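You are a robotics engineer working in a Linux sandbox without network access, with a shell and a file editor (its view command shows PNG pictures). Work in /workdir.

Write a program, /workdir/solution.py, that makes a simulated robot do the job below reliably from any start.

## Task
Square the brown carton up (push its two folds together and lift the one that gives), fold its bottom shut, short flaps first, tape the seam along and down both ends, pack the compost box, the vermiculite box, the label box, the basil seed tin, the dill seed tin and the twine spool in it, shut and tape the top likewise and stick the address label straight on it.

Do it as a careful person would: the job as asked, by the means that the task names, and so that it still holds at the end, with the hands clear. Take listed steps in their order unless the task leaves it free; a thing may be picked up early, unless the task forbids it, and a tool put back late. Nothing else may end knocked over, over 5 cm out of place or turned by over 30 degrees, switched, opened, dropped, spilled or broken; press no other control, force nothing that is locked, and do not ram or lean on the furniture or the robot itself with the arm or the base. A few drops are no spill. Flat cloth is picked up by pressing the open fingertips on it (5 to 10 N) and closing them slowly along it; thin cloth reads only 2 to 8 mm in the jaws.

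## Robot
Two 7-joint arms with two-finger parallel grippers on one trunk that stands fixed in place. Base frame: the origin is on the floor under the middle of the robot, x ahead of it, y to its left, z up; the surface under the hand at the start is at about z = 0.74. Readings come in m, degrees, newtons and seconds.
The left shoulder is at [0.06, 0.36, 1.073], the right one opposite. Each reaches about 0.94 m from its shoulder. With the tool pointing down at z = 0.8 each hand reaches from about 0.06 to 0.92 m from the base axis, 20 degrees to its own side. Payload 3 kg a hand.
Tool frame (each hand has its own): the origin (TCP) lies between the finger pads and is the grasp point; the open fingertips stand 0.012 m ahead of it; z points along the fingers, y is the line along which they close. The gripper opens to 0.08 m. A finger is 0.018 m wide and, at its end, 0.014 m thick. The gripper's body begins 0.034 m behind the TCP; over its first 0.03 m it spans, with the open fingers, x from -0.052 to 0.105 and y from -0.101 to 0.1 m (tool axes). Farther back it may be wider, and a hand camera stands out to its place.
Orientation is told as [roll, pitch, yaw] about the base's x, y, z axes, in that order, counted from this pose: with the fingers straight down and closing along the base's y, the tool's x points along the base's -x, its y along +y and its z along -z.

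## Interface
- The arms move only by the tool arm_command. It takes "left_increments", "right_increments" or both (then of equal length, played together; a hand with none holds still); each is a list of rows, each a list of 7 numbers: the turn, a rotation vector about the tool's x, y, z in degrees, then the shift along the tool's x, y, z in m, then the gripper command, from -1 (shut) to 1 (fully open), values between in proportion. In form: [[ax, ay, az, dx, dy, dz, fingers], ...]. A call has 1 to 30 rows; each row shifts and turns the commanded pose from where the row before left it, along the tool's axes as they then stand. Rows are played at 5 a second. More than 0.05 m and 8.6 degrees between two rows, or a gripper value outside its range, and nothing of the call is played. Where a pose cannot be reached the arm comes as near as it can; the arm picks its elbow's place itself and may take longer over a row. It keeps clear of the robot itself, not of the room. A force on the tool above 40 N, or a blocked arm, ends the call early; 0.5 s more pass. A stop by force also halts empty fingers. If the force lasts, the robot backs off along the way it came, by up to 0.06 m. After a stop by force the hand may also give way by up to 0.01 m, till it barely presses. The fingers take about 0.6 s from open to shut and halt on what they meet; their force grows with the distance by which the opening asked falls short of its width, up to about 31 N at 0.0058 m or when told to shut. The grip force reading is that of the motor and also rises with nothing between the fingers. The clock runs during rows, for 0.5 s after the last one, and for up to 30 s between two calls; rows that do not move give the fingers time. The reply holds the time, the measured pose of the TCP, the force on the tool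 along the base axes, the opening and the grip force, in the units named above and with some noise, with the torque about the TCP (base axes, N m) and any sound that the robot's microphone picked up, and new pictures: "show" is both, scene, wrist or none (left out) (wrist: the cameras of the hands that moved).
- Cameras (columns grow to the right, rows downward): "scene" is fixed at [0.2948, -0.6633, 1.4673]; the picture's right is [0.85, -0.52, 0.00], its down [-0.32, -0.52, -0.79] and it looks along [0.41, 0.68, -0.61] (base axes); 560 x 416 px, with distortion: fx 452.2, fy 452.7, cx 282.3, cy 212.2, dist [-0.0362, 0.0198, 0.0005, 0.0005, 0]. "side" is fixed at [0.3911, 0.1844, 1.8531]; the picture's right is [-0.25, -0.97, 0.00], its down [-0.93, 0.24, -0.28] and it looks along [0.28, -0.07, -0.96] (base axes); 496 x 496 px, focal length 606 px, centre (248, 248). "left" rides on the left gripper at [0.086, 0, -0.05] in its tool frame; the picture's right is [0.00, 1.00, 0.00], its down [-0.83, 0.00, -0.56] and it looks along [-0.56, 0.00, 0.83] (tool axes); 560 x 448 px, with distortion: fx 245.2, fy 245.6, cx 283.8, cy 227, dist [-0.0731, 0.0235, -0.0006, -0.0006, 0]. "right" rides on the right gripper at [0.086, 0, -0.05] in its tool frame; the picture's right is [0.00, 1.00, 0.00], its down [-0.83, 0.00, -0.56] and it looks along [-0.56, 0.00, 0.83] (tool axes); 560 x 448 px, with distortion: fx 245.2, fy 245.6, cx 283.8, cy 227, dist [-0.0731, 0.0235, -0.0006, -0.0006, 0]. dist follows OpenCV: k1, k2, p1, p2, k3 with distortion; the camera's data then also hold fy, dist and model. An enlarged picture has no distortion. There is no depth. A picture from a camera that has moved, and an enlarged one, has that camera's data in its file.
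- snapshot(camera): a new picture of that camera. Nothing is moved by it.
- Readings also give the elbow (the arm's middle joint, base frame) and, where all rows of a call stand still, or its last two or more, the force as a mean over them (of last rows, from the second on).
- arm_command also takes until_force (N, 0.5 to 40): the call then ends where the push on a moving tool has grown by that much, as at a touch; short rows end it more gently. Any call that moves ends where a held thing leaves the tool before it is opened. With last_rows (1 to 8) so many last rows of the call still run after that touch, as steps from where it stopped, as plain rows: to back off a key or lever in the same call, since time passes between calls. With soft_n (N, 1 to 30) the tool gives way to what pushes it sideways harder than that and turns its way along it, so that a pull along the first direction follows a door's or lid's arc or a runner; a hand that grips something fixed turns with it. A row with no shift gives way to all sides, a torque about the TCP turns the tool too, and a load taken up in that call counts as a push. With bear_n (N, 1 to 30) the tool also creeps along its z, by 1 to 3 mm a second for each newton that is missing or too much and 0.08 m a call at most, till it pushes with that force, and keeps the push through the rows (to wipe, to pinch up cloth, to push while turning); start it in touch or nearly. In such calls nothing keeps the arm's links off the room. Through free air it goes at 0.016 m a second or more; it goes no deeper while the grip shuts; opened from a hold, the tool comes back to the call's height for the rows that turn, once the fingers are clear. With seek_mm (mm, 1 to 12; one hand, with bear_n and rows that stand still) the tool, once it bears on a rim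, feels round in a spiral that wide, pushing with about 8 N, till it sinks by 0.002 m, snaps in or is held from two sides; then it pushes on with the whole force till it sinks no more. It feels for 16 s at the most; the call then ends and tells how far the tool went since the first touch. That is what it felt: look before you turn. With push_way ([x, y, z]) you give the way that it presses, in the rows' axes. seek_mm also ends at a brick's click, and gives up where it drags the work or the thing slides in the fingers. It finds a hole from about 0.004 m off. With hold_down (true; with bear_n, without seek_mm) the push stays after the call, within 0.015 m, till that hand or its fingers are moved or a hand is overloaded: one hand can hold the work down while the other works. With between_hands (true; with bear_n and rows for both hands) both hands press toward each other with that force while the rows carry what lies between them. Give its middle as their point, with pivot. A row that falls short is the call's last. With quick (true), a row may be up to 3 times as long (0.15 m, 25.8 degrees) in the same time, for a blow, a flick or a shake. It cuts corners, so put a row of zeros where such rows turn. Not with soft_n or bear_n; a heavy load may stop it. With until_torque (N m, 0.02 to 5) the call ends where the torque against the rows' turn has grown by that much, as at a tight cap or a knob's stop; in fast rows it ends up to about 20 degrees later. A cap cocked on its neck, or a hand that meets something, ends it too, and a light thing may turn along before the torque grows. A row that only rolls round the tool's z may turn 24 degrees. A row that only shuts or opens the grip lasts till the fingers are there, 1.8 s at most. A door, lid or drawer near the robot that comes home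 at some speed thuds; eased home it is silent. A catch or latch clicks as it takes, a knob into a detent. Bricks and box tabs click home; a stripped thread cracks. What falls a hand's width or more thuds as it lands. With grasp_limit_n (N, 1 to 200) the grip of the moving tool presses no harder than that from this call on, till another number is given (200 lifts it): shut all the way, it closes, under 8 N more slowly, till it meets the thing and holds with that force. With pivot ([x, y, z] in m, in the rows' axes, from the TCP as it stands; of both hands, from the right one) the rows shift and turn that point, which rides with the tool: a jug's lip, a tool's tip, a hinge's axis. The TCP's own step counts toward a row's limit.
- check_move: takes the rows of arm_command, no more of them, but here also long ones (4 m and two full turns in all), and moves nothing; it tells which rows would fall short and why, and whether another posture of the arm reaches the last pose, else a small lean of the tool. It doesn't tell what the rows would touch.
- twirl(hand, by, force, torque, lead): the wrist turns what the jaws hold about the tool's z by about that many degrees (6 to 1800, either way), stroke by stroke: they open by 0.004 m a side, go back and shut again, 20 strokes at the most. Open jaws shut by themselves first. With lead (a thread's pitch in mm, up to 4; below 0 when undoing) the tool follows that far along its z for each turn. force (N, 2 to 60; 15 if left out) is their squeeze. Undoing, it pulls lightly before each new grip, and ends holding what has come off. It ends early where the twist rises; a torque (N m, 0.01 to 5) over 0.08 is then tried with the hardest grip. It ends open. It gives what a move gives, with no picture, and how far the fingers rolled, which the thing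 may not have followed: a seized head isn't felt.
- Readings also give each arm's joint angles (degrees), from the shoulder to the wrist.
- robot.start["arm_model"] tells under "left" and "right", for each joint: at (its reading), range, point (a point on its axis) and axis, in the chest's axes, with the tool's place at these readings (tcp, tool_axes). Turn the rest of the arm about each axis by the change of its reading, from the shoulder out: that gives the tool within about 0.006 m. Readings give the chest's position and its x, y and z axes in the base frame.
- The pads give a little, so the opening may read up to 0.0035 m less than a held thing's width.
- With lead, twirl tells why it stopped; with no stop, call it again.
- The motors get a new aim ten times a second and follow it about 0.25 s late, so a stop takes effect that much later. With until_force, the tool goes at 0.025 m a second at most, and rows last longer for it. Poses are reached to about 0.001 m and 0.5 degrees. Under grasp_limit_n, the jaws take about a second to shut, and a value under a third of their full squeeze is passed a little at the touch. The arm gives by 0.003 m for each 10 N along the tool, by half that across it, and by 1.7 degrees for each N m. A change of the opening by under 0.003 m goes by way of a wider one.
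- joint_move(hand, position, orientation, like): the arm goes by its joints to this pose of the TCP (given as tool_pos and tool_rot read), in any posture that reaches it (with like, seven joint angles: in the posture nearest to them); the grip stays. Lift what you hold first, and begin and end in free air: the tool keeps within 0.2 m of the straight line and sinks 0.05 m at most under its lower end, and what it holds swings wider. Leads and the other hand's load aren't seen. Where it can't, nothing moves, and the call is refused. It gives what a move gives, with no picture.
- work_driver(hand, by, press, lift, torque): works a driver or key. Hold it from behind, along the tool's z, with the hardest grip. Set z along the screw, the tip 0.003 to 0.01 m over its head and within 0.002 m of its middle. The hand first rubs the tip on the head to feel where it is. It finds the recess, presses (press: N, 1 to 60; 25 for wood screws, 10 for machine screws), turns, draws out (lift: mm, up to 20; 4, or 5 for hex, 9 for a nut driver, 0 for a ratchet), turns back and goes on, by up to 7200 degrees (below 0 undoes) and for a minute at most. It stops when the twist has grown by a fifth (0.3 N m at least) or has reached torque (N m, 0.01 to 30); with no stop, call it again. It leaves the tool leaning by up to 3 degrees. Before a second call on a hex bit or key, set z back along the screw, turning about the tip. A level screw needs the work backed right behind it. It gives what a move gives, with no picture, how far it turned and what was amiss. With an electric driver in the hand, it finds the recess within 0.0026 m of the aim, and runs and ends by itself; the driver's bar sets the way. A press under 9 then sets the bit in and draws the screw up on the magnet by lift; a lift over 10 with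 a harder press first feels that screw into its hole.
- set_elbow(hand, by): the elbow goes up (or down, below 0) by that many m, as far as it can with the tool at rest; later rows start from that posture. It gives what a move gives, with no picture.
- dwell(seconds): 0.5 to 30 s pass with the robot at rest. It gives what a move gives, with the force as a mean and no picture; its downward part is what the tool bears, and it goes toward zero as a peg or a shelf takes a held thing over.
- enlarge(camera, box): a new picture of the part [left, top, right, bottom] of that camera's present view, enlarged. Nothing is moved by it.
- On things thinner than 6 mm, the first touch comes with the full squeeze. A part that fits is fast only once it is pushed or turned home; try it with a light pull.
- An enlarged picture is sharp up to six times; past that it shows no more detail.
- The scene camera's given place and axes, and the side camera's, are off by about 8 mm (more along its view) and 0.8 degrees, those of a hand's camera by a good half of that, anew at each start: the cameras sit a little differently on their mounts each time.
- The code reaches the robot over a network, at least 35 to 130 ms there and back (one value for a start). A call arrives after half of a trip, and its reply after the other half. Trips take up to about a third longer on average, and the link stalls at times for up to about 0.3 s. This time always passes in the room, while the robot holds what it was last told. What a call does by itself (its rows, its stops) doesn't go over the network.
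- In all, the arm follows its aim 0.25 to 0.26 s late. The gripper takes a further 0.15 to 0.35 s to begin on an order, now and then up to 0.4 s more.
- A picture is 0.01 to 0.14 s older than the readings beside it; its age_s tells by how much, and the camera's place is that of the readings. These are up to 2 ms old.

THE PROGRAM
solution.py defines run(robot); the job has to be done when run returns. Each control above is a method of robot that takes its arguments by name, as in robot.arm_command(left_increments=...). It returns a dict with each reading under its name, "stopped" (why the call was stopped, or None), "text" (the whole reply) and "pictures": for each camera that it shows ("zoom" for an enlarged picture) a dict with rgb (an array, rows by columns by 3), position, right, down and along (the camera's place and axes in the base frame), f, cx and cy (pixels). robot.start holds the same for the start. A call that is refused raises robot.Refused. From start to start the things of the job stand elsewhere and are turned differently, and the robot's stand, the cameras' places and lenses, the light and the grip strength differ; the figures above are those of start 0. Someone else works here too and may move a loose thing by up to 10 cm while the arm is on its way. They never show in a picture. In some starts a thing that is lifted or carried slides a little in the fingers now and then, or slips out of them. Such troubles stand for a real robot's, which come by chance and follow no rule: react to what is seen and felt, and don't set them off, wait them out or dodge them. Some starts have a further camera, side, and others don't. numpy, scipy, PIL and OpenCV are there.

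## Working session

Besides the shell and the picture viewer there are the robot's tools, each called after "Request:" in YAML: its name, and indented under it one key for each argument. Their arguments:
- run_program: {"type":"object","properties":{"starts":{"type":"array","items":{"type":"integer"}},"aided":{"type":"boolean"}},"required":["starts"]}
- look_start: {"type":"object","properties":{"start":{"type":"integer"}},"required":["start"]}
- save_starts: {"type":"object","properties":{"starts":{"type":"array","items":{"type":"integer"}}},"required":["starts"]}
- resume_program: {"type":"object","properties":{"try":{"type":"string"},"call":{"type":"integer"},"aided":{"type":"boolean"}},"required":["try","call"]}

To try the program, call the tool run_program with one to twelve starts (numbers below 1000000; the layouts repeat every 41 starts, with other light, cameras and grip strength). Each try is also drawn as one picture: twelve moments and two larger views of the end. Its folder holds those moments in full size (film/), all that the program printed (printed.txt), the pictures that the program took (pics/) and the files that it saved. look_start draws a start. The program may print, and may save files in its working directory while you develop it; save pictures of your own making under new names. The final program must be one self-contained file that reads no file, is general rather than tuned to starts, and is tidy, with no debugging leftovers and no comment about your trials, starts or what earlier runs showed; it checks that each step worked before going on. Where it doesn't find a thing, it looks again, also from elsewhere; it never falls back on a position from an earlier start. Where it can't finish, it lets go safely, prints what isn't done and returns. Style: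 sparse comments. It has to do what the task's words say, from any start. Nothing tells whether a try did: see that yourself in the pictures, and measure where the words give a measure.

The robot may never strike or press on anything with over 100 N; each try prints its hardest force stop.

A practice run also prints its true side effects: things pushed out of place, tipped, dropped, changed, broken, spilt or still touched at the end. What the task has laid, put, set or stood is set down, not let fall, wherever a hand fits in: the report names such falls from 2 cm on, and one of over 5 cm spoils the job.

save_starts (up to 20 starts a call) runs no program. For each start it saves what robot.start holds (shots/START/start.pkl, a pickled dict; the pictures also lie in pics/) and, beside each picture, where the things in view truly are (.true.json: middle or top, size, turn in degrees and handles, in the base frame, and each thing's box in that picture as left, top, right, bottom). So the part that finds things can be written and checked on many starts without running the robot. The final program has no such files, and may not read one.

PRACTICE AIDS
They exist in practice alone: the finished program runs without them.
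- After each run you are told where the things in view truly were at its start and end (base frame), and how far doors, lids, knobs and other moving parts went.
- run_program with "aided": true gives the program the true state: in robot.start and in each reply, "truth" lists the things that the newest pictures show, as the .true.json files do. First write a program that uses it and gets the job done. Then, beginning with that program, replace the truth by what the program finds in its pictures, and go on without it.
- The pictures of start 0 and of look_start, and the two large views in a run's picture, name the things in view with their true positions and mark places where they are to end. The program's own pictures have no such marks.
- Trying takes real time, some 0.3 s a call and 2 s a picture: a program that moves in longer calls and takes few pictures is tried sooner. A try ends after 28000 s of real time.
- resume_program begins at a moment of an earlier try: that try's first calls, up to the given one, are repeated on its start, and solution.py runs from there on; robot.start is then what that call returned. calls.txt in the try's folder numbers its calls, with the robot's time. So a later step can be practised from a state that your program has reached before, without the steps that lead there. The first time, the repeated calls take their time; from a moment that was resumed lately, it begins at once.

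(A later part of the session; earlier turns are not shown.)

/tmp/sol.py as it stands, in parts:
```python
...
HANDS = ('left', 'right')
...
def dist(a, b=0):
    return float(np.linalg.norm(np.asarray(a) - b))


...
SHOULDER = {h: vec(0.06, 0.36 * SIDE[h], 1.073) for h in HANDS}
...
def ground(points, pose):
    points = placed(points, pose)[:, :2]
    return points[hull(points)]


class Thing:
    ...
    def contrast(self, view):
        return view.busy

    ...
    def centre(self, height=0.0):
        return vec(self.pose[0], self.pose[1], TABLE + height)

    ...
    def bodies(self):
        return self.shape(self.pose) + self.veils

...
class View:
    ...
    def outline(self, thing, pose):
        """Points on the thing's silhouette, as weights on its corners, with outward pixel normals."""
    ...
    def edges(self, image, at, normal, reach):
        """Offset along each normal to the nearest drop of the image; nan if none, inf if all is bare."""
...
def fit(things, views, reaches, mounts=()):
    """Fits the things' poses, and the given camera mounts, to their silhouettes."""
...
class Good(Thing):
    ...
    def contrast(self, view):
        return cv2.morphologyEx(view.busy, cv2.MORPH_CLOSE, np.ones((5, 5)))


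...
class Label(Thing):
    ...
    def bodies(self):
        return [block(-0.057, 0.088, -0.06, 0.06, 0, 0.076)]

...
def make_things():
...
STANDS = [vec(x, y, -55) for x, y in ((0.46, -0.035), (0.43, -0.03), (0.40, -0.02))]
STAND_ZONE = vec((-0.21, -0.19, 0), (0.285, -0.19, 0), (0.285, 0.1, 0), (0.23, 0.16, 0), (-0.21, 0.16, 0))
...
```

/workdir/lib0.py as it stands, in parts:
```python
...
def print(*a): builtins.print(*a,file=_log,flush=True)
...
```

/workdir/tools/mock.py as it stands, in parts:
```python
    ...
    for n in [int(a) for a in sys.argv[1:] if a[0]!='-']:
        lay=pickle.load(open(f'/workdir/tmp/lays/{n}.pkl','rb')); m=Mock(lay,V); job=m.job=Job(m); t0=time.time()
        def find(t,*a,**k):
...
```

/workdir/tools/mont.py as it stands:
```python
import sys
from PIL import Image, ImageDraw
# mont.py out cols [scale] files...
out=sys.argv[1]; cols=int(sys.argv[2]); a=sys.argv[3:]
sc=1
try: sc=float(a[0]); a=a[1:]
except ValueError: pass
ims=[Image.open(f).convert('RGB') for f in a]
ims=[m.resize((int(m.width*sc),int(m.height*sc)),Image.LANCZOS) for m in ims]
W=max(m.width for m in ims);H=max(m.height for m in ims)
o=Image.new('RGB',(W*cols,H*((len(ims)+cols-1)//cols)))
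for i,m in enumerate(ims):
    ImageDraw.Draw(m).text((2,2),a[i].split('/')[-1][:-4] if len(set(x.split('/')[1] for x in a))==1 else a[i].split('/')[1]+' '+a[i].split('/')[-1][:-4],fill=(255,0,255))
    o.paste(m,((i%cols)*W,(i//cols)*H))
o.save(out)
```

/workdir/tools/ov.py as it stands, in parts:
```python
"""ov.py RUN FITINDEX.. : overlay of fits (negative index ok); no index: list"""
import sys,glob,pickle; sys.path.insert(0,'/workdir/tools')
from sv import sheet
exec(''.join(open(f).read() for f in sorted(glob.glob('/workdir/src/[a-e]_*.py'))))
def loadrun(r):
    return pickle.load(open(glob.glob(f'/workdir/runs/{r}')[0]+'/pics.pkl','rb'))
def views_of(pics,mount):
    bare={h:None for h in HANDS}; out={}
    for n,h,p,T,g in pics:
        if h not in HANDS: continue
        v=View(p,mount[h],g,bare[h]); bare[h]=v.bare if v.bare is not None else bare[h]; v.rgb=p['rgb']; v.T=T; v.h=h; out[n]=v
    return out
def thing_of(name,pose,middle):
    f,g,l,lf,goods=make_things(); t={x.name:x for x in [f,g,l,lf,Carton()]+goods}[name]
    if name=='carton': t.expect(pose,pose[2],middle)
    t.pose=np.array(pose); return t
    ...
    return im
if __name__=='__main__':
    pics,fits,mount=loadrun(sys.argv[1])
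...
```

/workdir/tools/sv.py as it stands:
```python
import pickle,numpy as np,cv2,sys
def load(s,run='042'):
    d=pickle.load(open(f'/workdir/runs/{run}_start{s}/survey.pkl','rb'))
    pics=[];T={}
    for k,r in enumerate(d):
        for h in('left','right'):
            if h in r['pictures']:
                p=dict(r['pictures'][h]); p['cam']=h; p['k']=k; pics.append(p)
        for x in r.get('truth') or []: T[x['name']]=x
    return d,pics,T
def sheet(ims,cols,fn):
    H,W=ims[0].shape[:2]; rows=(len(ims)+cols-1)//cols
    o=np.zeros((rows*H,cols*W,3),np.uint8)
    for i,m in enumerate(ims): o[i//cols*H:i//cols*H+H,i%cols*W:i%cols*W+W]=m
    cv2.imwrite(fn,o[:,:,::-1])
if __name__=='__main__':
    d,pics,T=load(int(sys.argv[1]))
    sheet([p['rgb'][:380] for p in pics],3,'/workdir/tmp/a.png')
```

View /workdir/tmp/a.png

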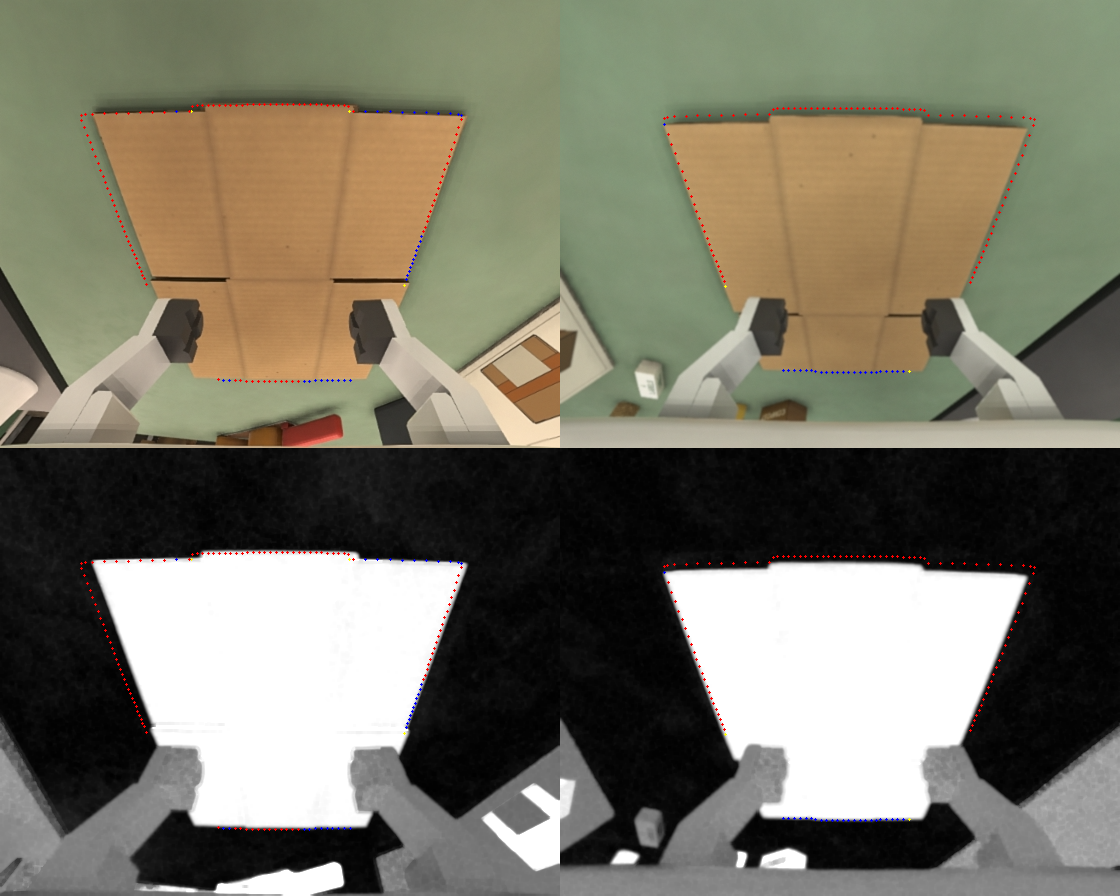

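```bash
cd /workdir; cat > tmp/x.py <<'E'
import sys; sys.path.insert(0,'/workdir/tools')
from ov import *
np.set_printoptions(precision=1,suppress=True,linewidth=170)
for run,idx in (('044_start6',(-1,-4)),('044_start0',(12,13)),('044_start9',(12,14))):
  pics,fits,mount=loadrun(run); V=views_of(pics,mount); print(run,[m*1e3 for m in mount.values()])
  for i in idx:
    n,k,name,ok,pose,mid=fits[i]; vs=[V[m] for m in V if m<=n][-k:]; t=thing_of(name,pose,mid); fit([t],vs,(14,10,6,4,3))
    o=np.concatenate([v.edges(t.contrast(v),*v.outline(t,t.pose)[1:],8) for v in vs]); o=o[np.isfinite(o)]
    print(name,np.percentile(np.abs(o),[50,70,90]),np.median(o),[round(dist(v.eye,t.centre()),2) for v in vs])
    m0={h:m.copy() for h,m in mount.items()}; fit([t],vs,(6,4,3),list(mount.values()))
    o=np.concatenate([v.edges(t.contrast(v),*v.outline(t,t.pose)[1:],8) for v in vs]); o=o[np.isfinite(o)]
    print('   with mounts',np.percentile(np.abs(o),[50,70,90]),[m*1e3 for m in mount.values()])
    for h in HANDS: mount[h][:]=m0[h]
E
python3 tmp/x.py
```

```text
044_start6 [array([-1.5,  3.2,  0.5, -4.1, -3.8, -4.3,  0.3,  1.5, -0.3]), array([-0.6,  4.5,  3.2,  3.6, -1.3,  3.2, -0.3, -1.5,  0.1])]
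flat carton [1.3 3.8 6.3] -1.224257916212082 [0.27, 0.28]
   with mounts [0.4 0.6 1. ] [array([-10.4,   2.6,  -0.3,   1.2,  -4.3,   2.2,   0. ,   0.2,  -0.3]), array([ 1.8,  1.9,  2. ,  1.3, -4.1,  1.9, -0. , -0.2, -0.2])]
flat carton [1.1 4.  6.8] -1.028300940990448 [0.27, 0.27]
   with mounts [0.4 0.5 1. ] [array([-9.9,  3. ,  0.1,  1.4, -4.1,  1.8,  0.1,  0.2, -0.2]), array([ 0.5,  1.1,  1.1,  1.5, -4.1,  1.9, -0.1, -0.2, -0.2])]
044_start0 [array([ 2.7,  3.9, -3.3,  0.1, -4.3,  3.3,  0.7, -0.6,  0.6]), array([12.1,  0.1,  0.5,  0.4,  1.5,  5.8, -0.7,  0.6,  0.2])]
flat carton [0.6 1.3 4.1] -0.5389693230390549 [0.27, 0.28]
   with mounts [0.4 0.6 1. ] [array([-8. ,  0.4, -3.7,  1.5, -4.1,  8.7,  0.1, -0.1, -0.6]), array([13.4, -0.2,  2.1,  1.5, -1. ,  4.1, -0.1,  0.1, -0.2])]
carton [0.5 0.8 1.2] -0.38440870866179466 [0.5, 0.5]
   with mounts [0.5 0.6 1.1] [array([ 6.5,  1.6, -1.8,  0.9, -0.9,  5.8,  0.1, -0.2, -0.3]), array([ 7.9,  0.5,  2.3,  0.9, -0.8,  5.7, -0.1,  0.2, -0.3])]
044_start9 [array([ -3.1, -11.8,  -3.7,  -2.7,   0.7,  -0.3,   0.2,  -0.7,   0.4]), array([ 1.8, -4.8, -0.7, -6.8, -0.3, -2.5, -0.3,  0.7,  0.5])]
flat carton [0.8 2.2 6.2] -0.24745482206344604 [0.27, 0.27]
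   with mounts [0.3 0.5 1.1] [array([-3.5, -8.2, -1.3, -5.7,  0.3, -1.2, -0.1, -0.3,  0.1]), array([-6.3, -3.9, -0.7, -5.7, -2.5,  3. ,  0.1,  0.3, -0.2])]
carton [0.4 0.7 1.7] -0.1128944456577301 [0.5, 0.5]
   with mounts [0.3 0.5 2. ] [array([-1. , -4.5,  0.9, -5. ,  1.7, -1.2, -0.3, -0. ,  0.1]), array([ 1.7, -6.5, -3. , -5. ,  1.1, -0.5,  0.3,  0. ,  0.1])]
```

```bash
cd /workdir; ls runs/044_start5/film; tail -n 8 runs/044_start5/calls.txt | cut -c1-200; python3 tools/mont.py tmp/a.png 3 0.6 $(ls runs/044_start5/film/*.png | tail -n 4) $(ls runs/044_start5/pics/*right.png | tail -n 2)
```

```text
00_0s.png
01_6s.png
02_6s.png
03_11s.png
04_11s.png
05_23s.png
06_23s.png
07_29s.png
08_29s.png
09_34s.png
10_34s.png
11_34s.png
19 25.3 s snapshot
20 26.2 s arm_command
21 29.3 s arm_command
22 31.7 s arm_command
23 33.0 s arm_command
24 34.2 s arm_command
25 34.3 s snapshot
26 34.4 s snapshot
```

View /workdir/tmp/a.png

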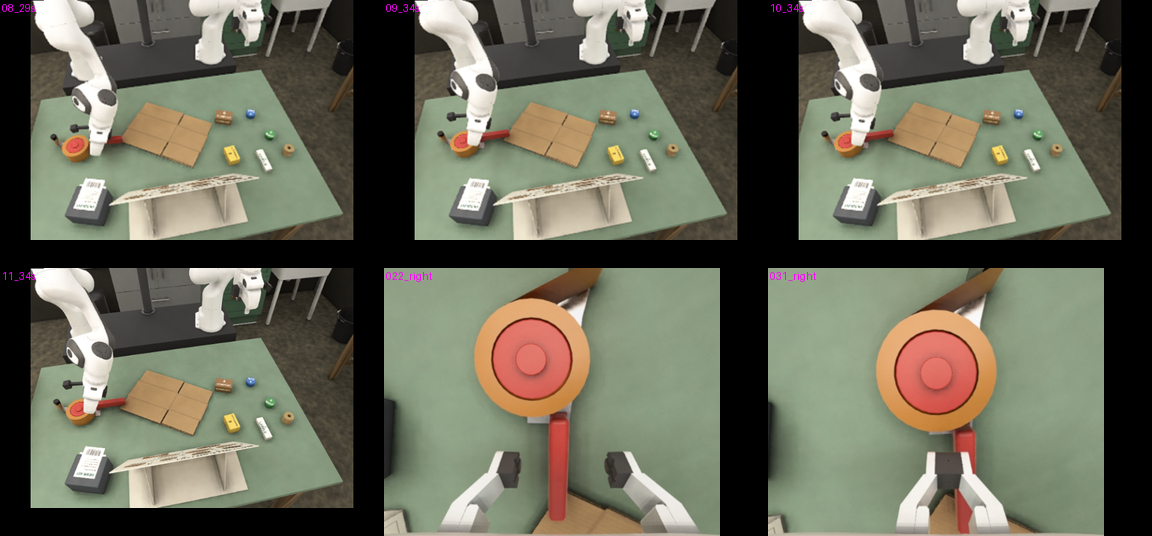

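```bash
cd /workdir; cat > tools/plan.py <<'E'
"""plan.py N..: top view of cached layouts"""
import sys,glob,pickle
exec(''.join(open(f).read() for f in sorted(glob.glob('/workdir/src/[a-e]_*.py'))))
S=420
def px(p): return (int((0.8-p[1])*S),int((1.15-p[0])*S))
def poly(im,P,c,t=1): cv2.polylines(im,[np.array([px(p) for p in P])],True,c,t,cv2.LINE_AA)
def top(n):
    lay,tab=pickle.load(open(f'/workdir/tmp/lays/{n}.pkl','rb')); im=np.full((int(1.15*S),int(1.6*S),3),255,np.uint8)
    f,g,l,lf,goods=make_things(); poly(im,tab,(0,160,0))
    for t in [f,g,l,lf]+goods:
        t.pose=lay[t.name]
        for b in t.bodies(): poly(im,ground(b,t.pose),(0,0,255) if t is g else (0,0,0))
        cv2.putText(im,t.name[:4],px(t.pose),0,.35,(200,0,0))
    for h in HANDS: cv2.circle(im,px(SHOULDER[h]),int(.08*S),(0,0,0)); cv2.circle(im,px(SHOULDER[h]),int(.86*S),(200,200,200))
    poly(im,ground(STAND_ZONE,STANDS[0]),(255,120,0)); cv2.putText(im,str(n),(5,20),0,.7,(0,0,0)); return im
if __name__=='__main__':
    ims=[top(n) for n in sys.argv[1:]]; ims+=[ims[0]*0+255]*(len(ims)%2)
    cv2.imwrite('/workdir/tmp/a.png',np.vstack([np.hstack(ims[i:i+2]) for i in range(0,len(ims),2)]))
E
python3 tools/plan.py 7 11 10 1
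```

```text
(no output)
```

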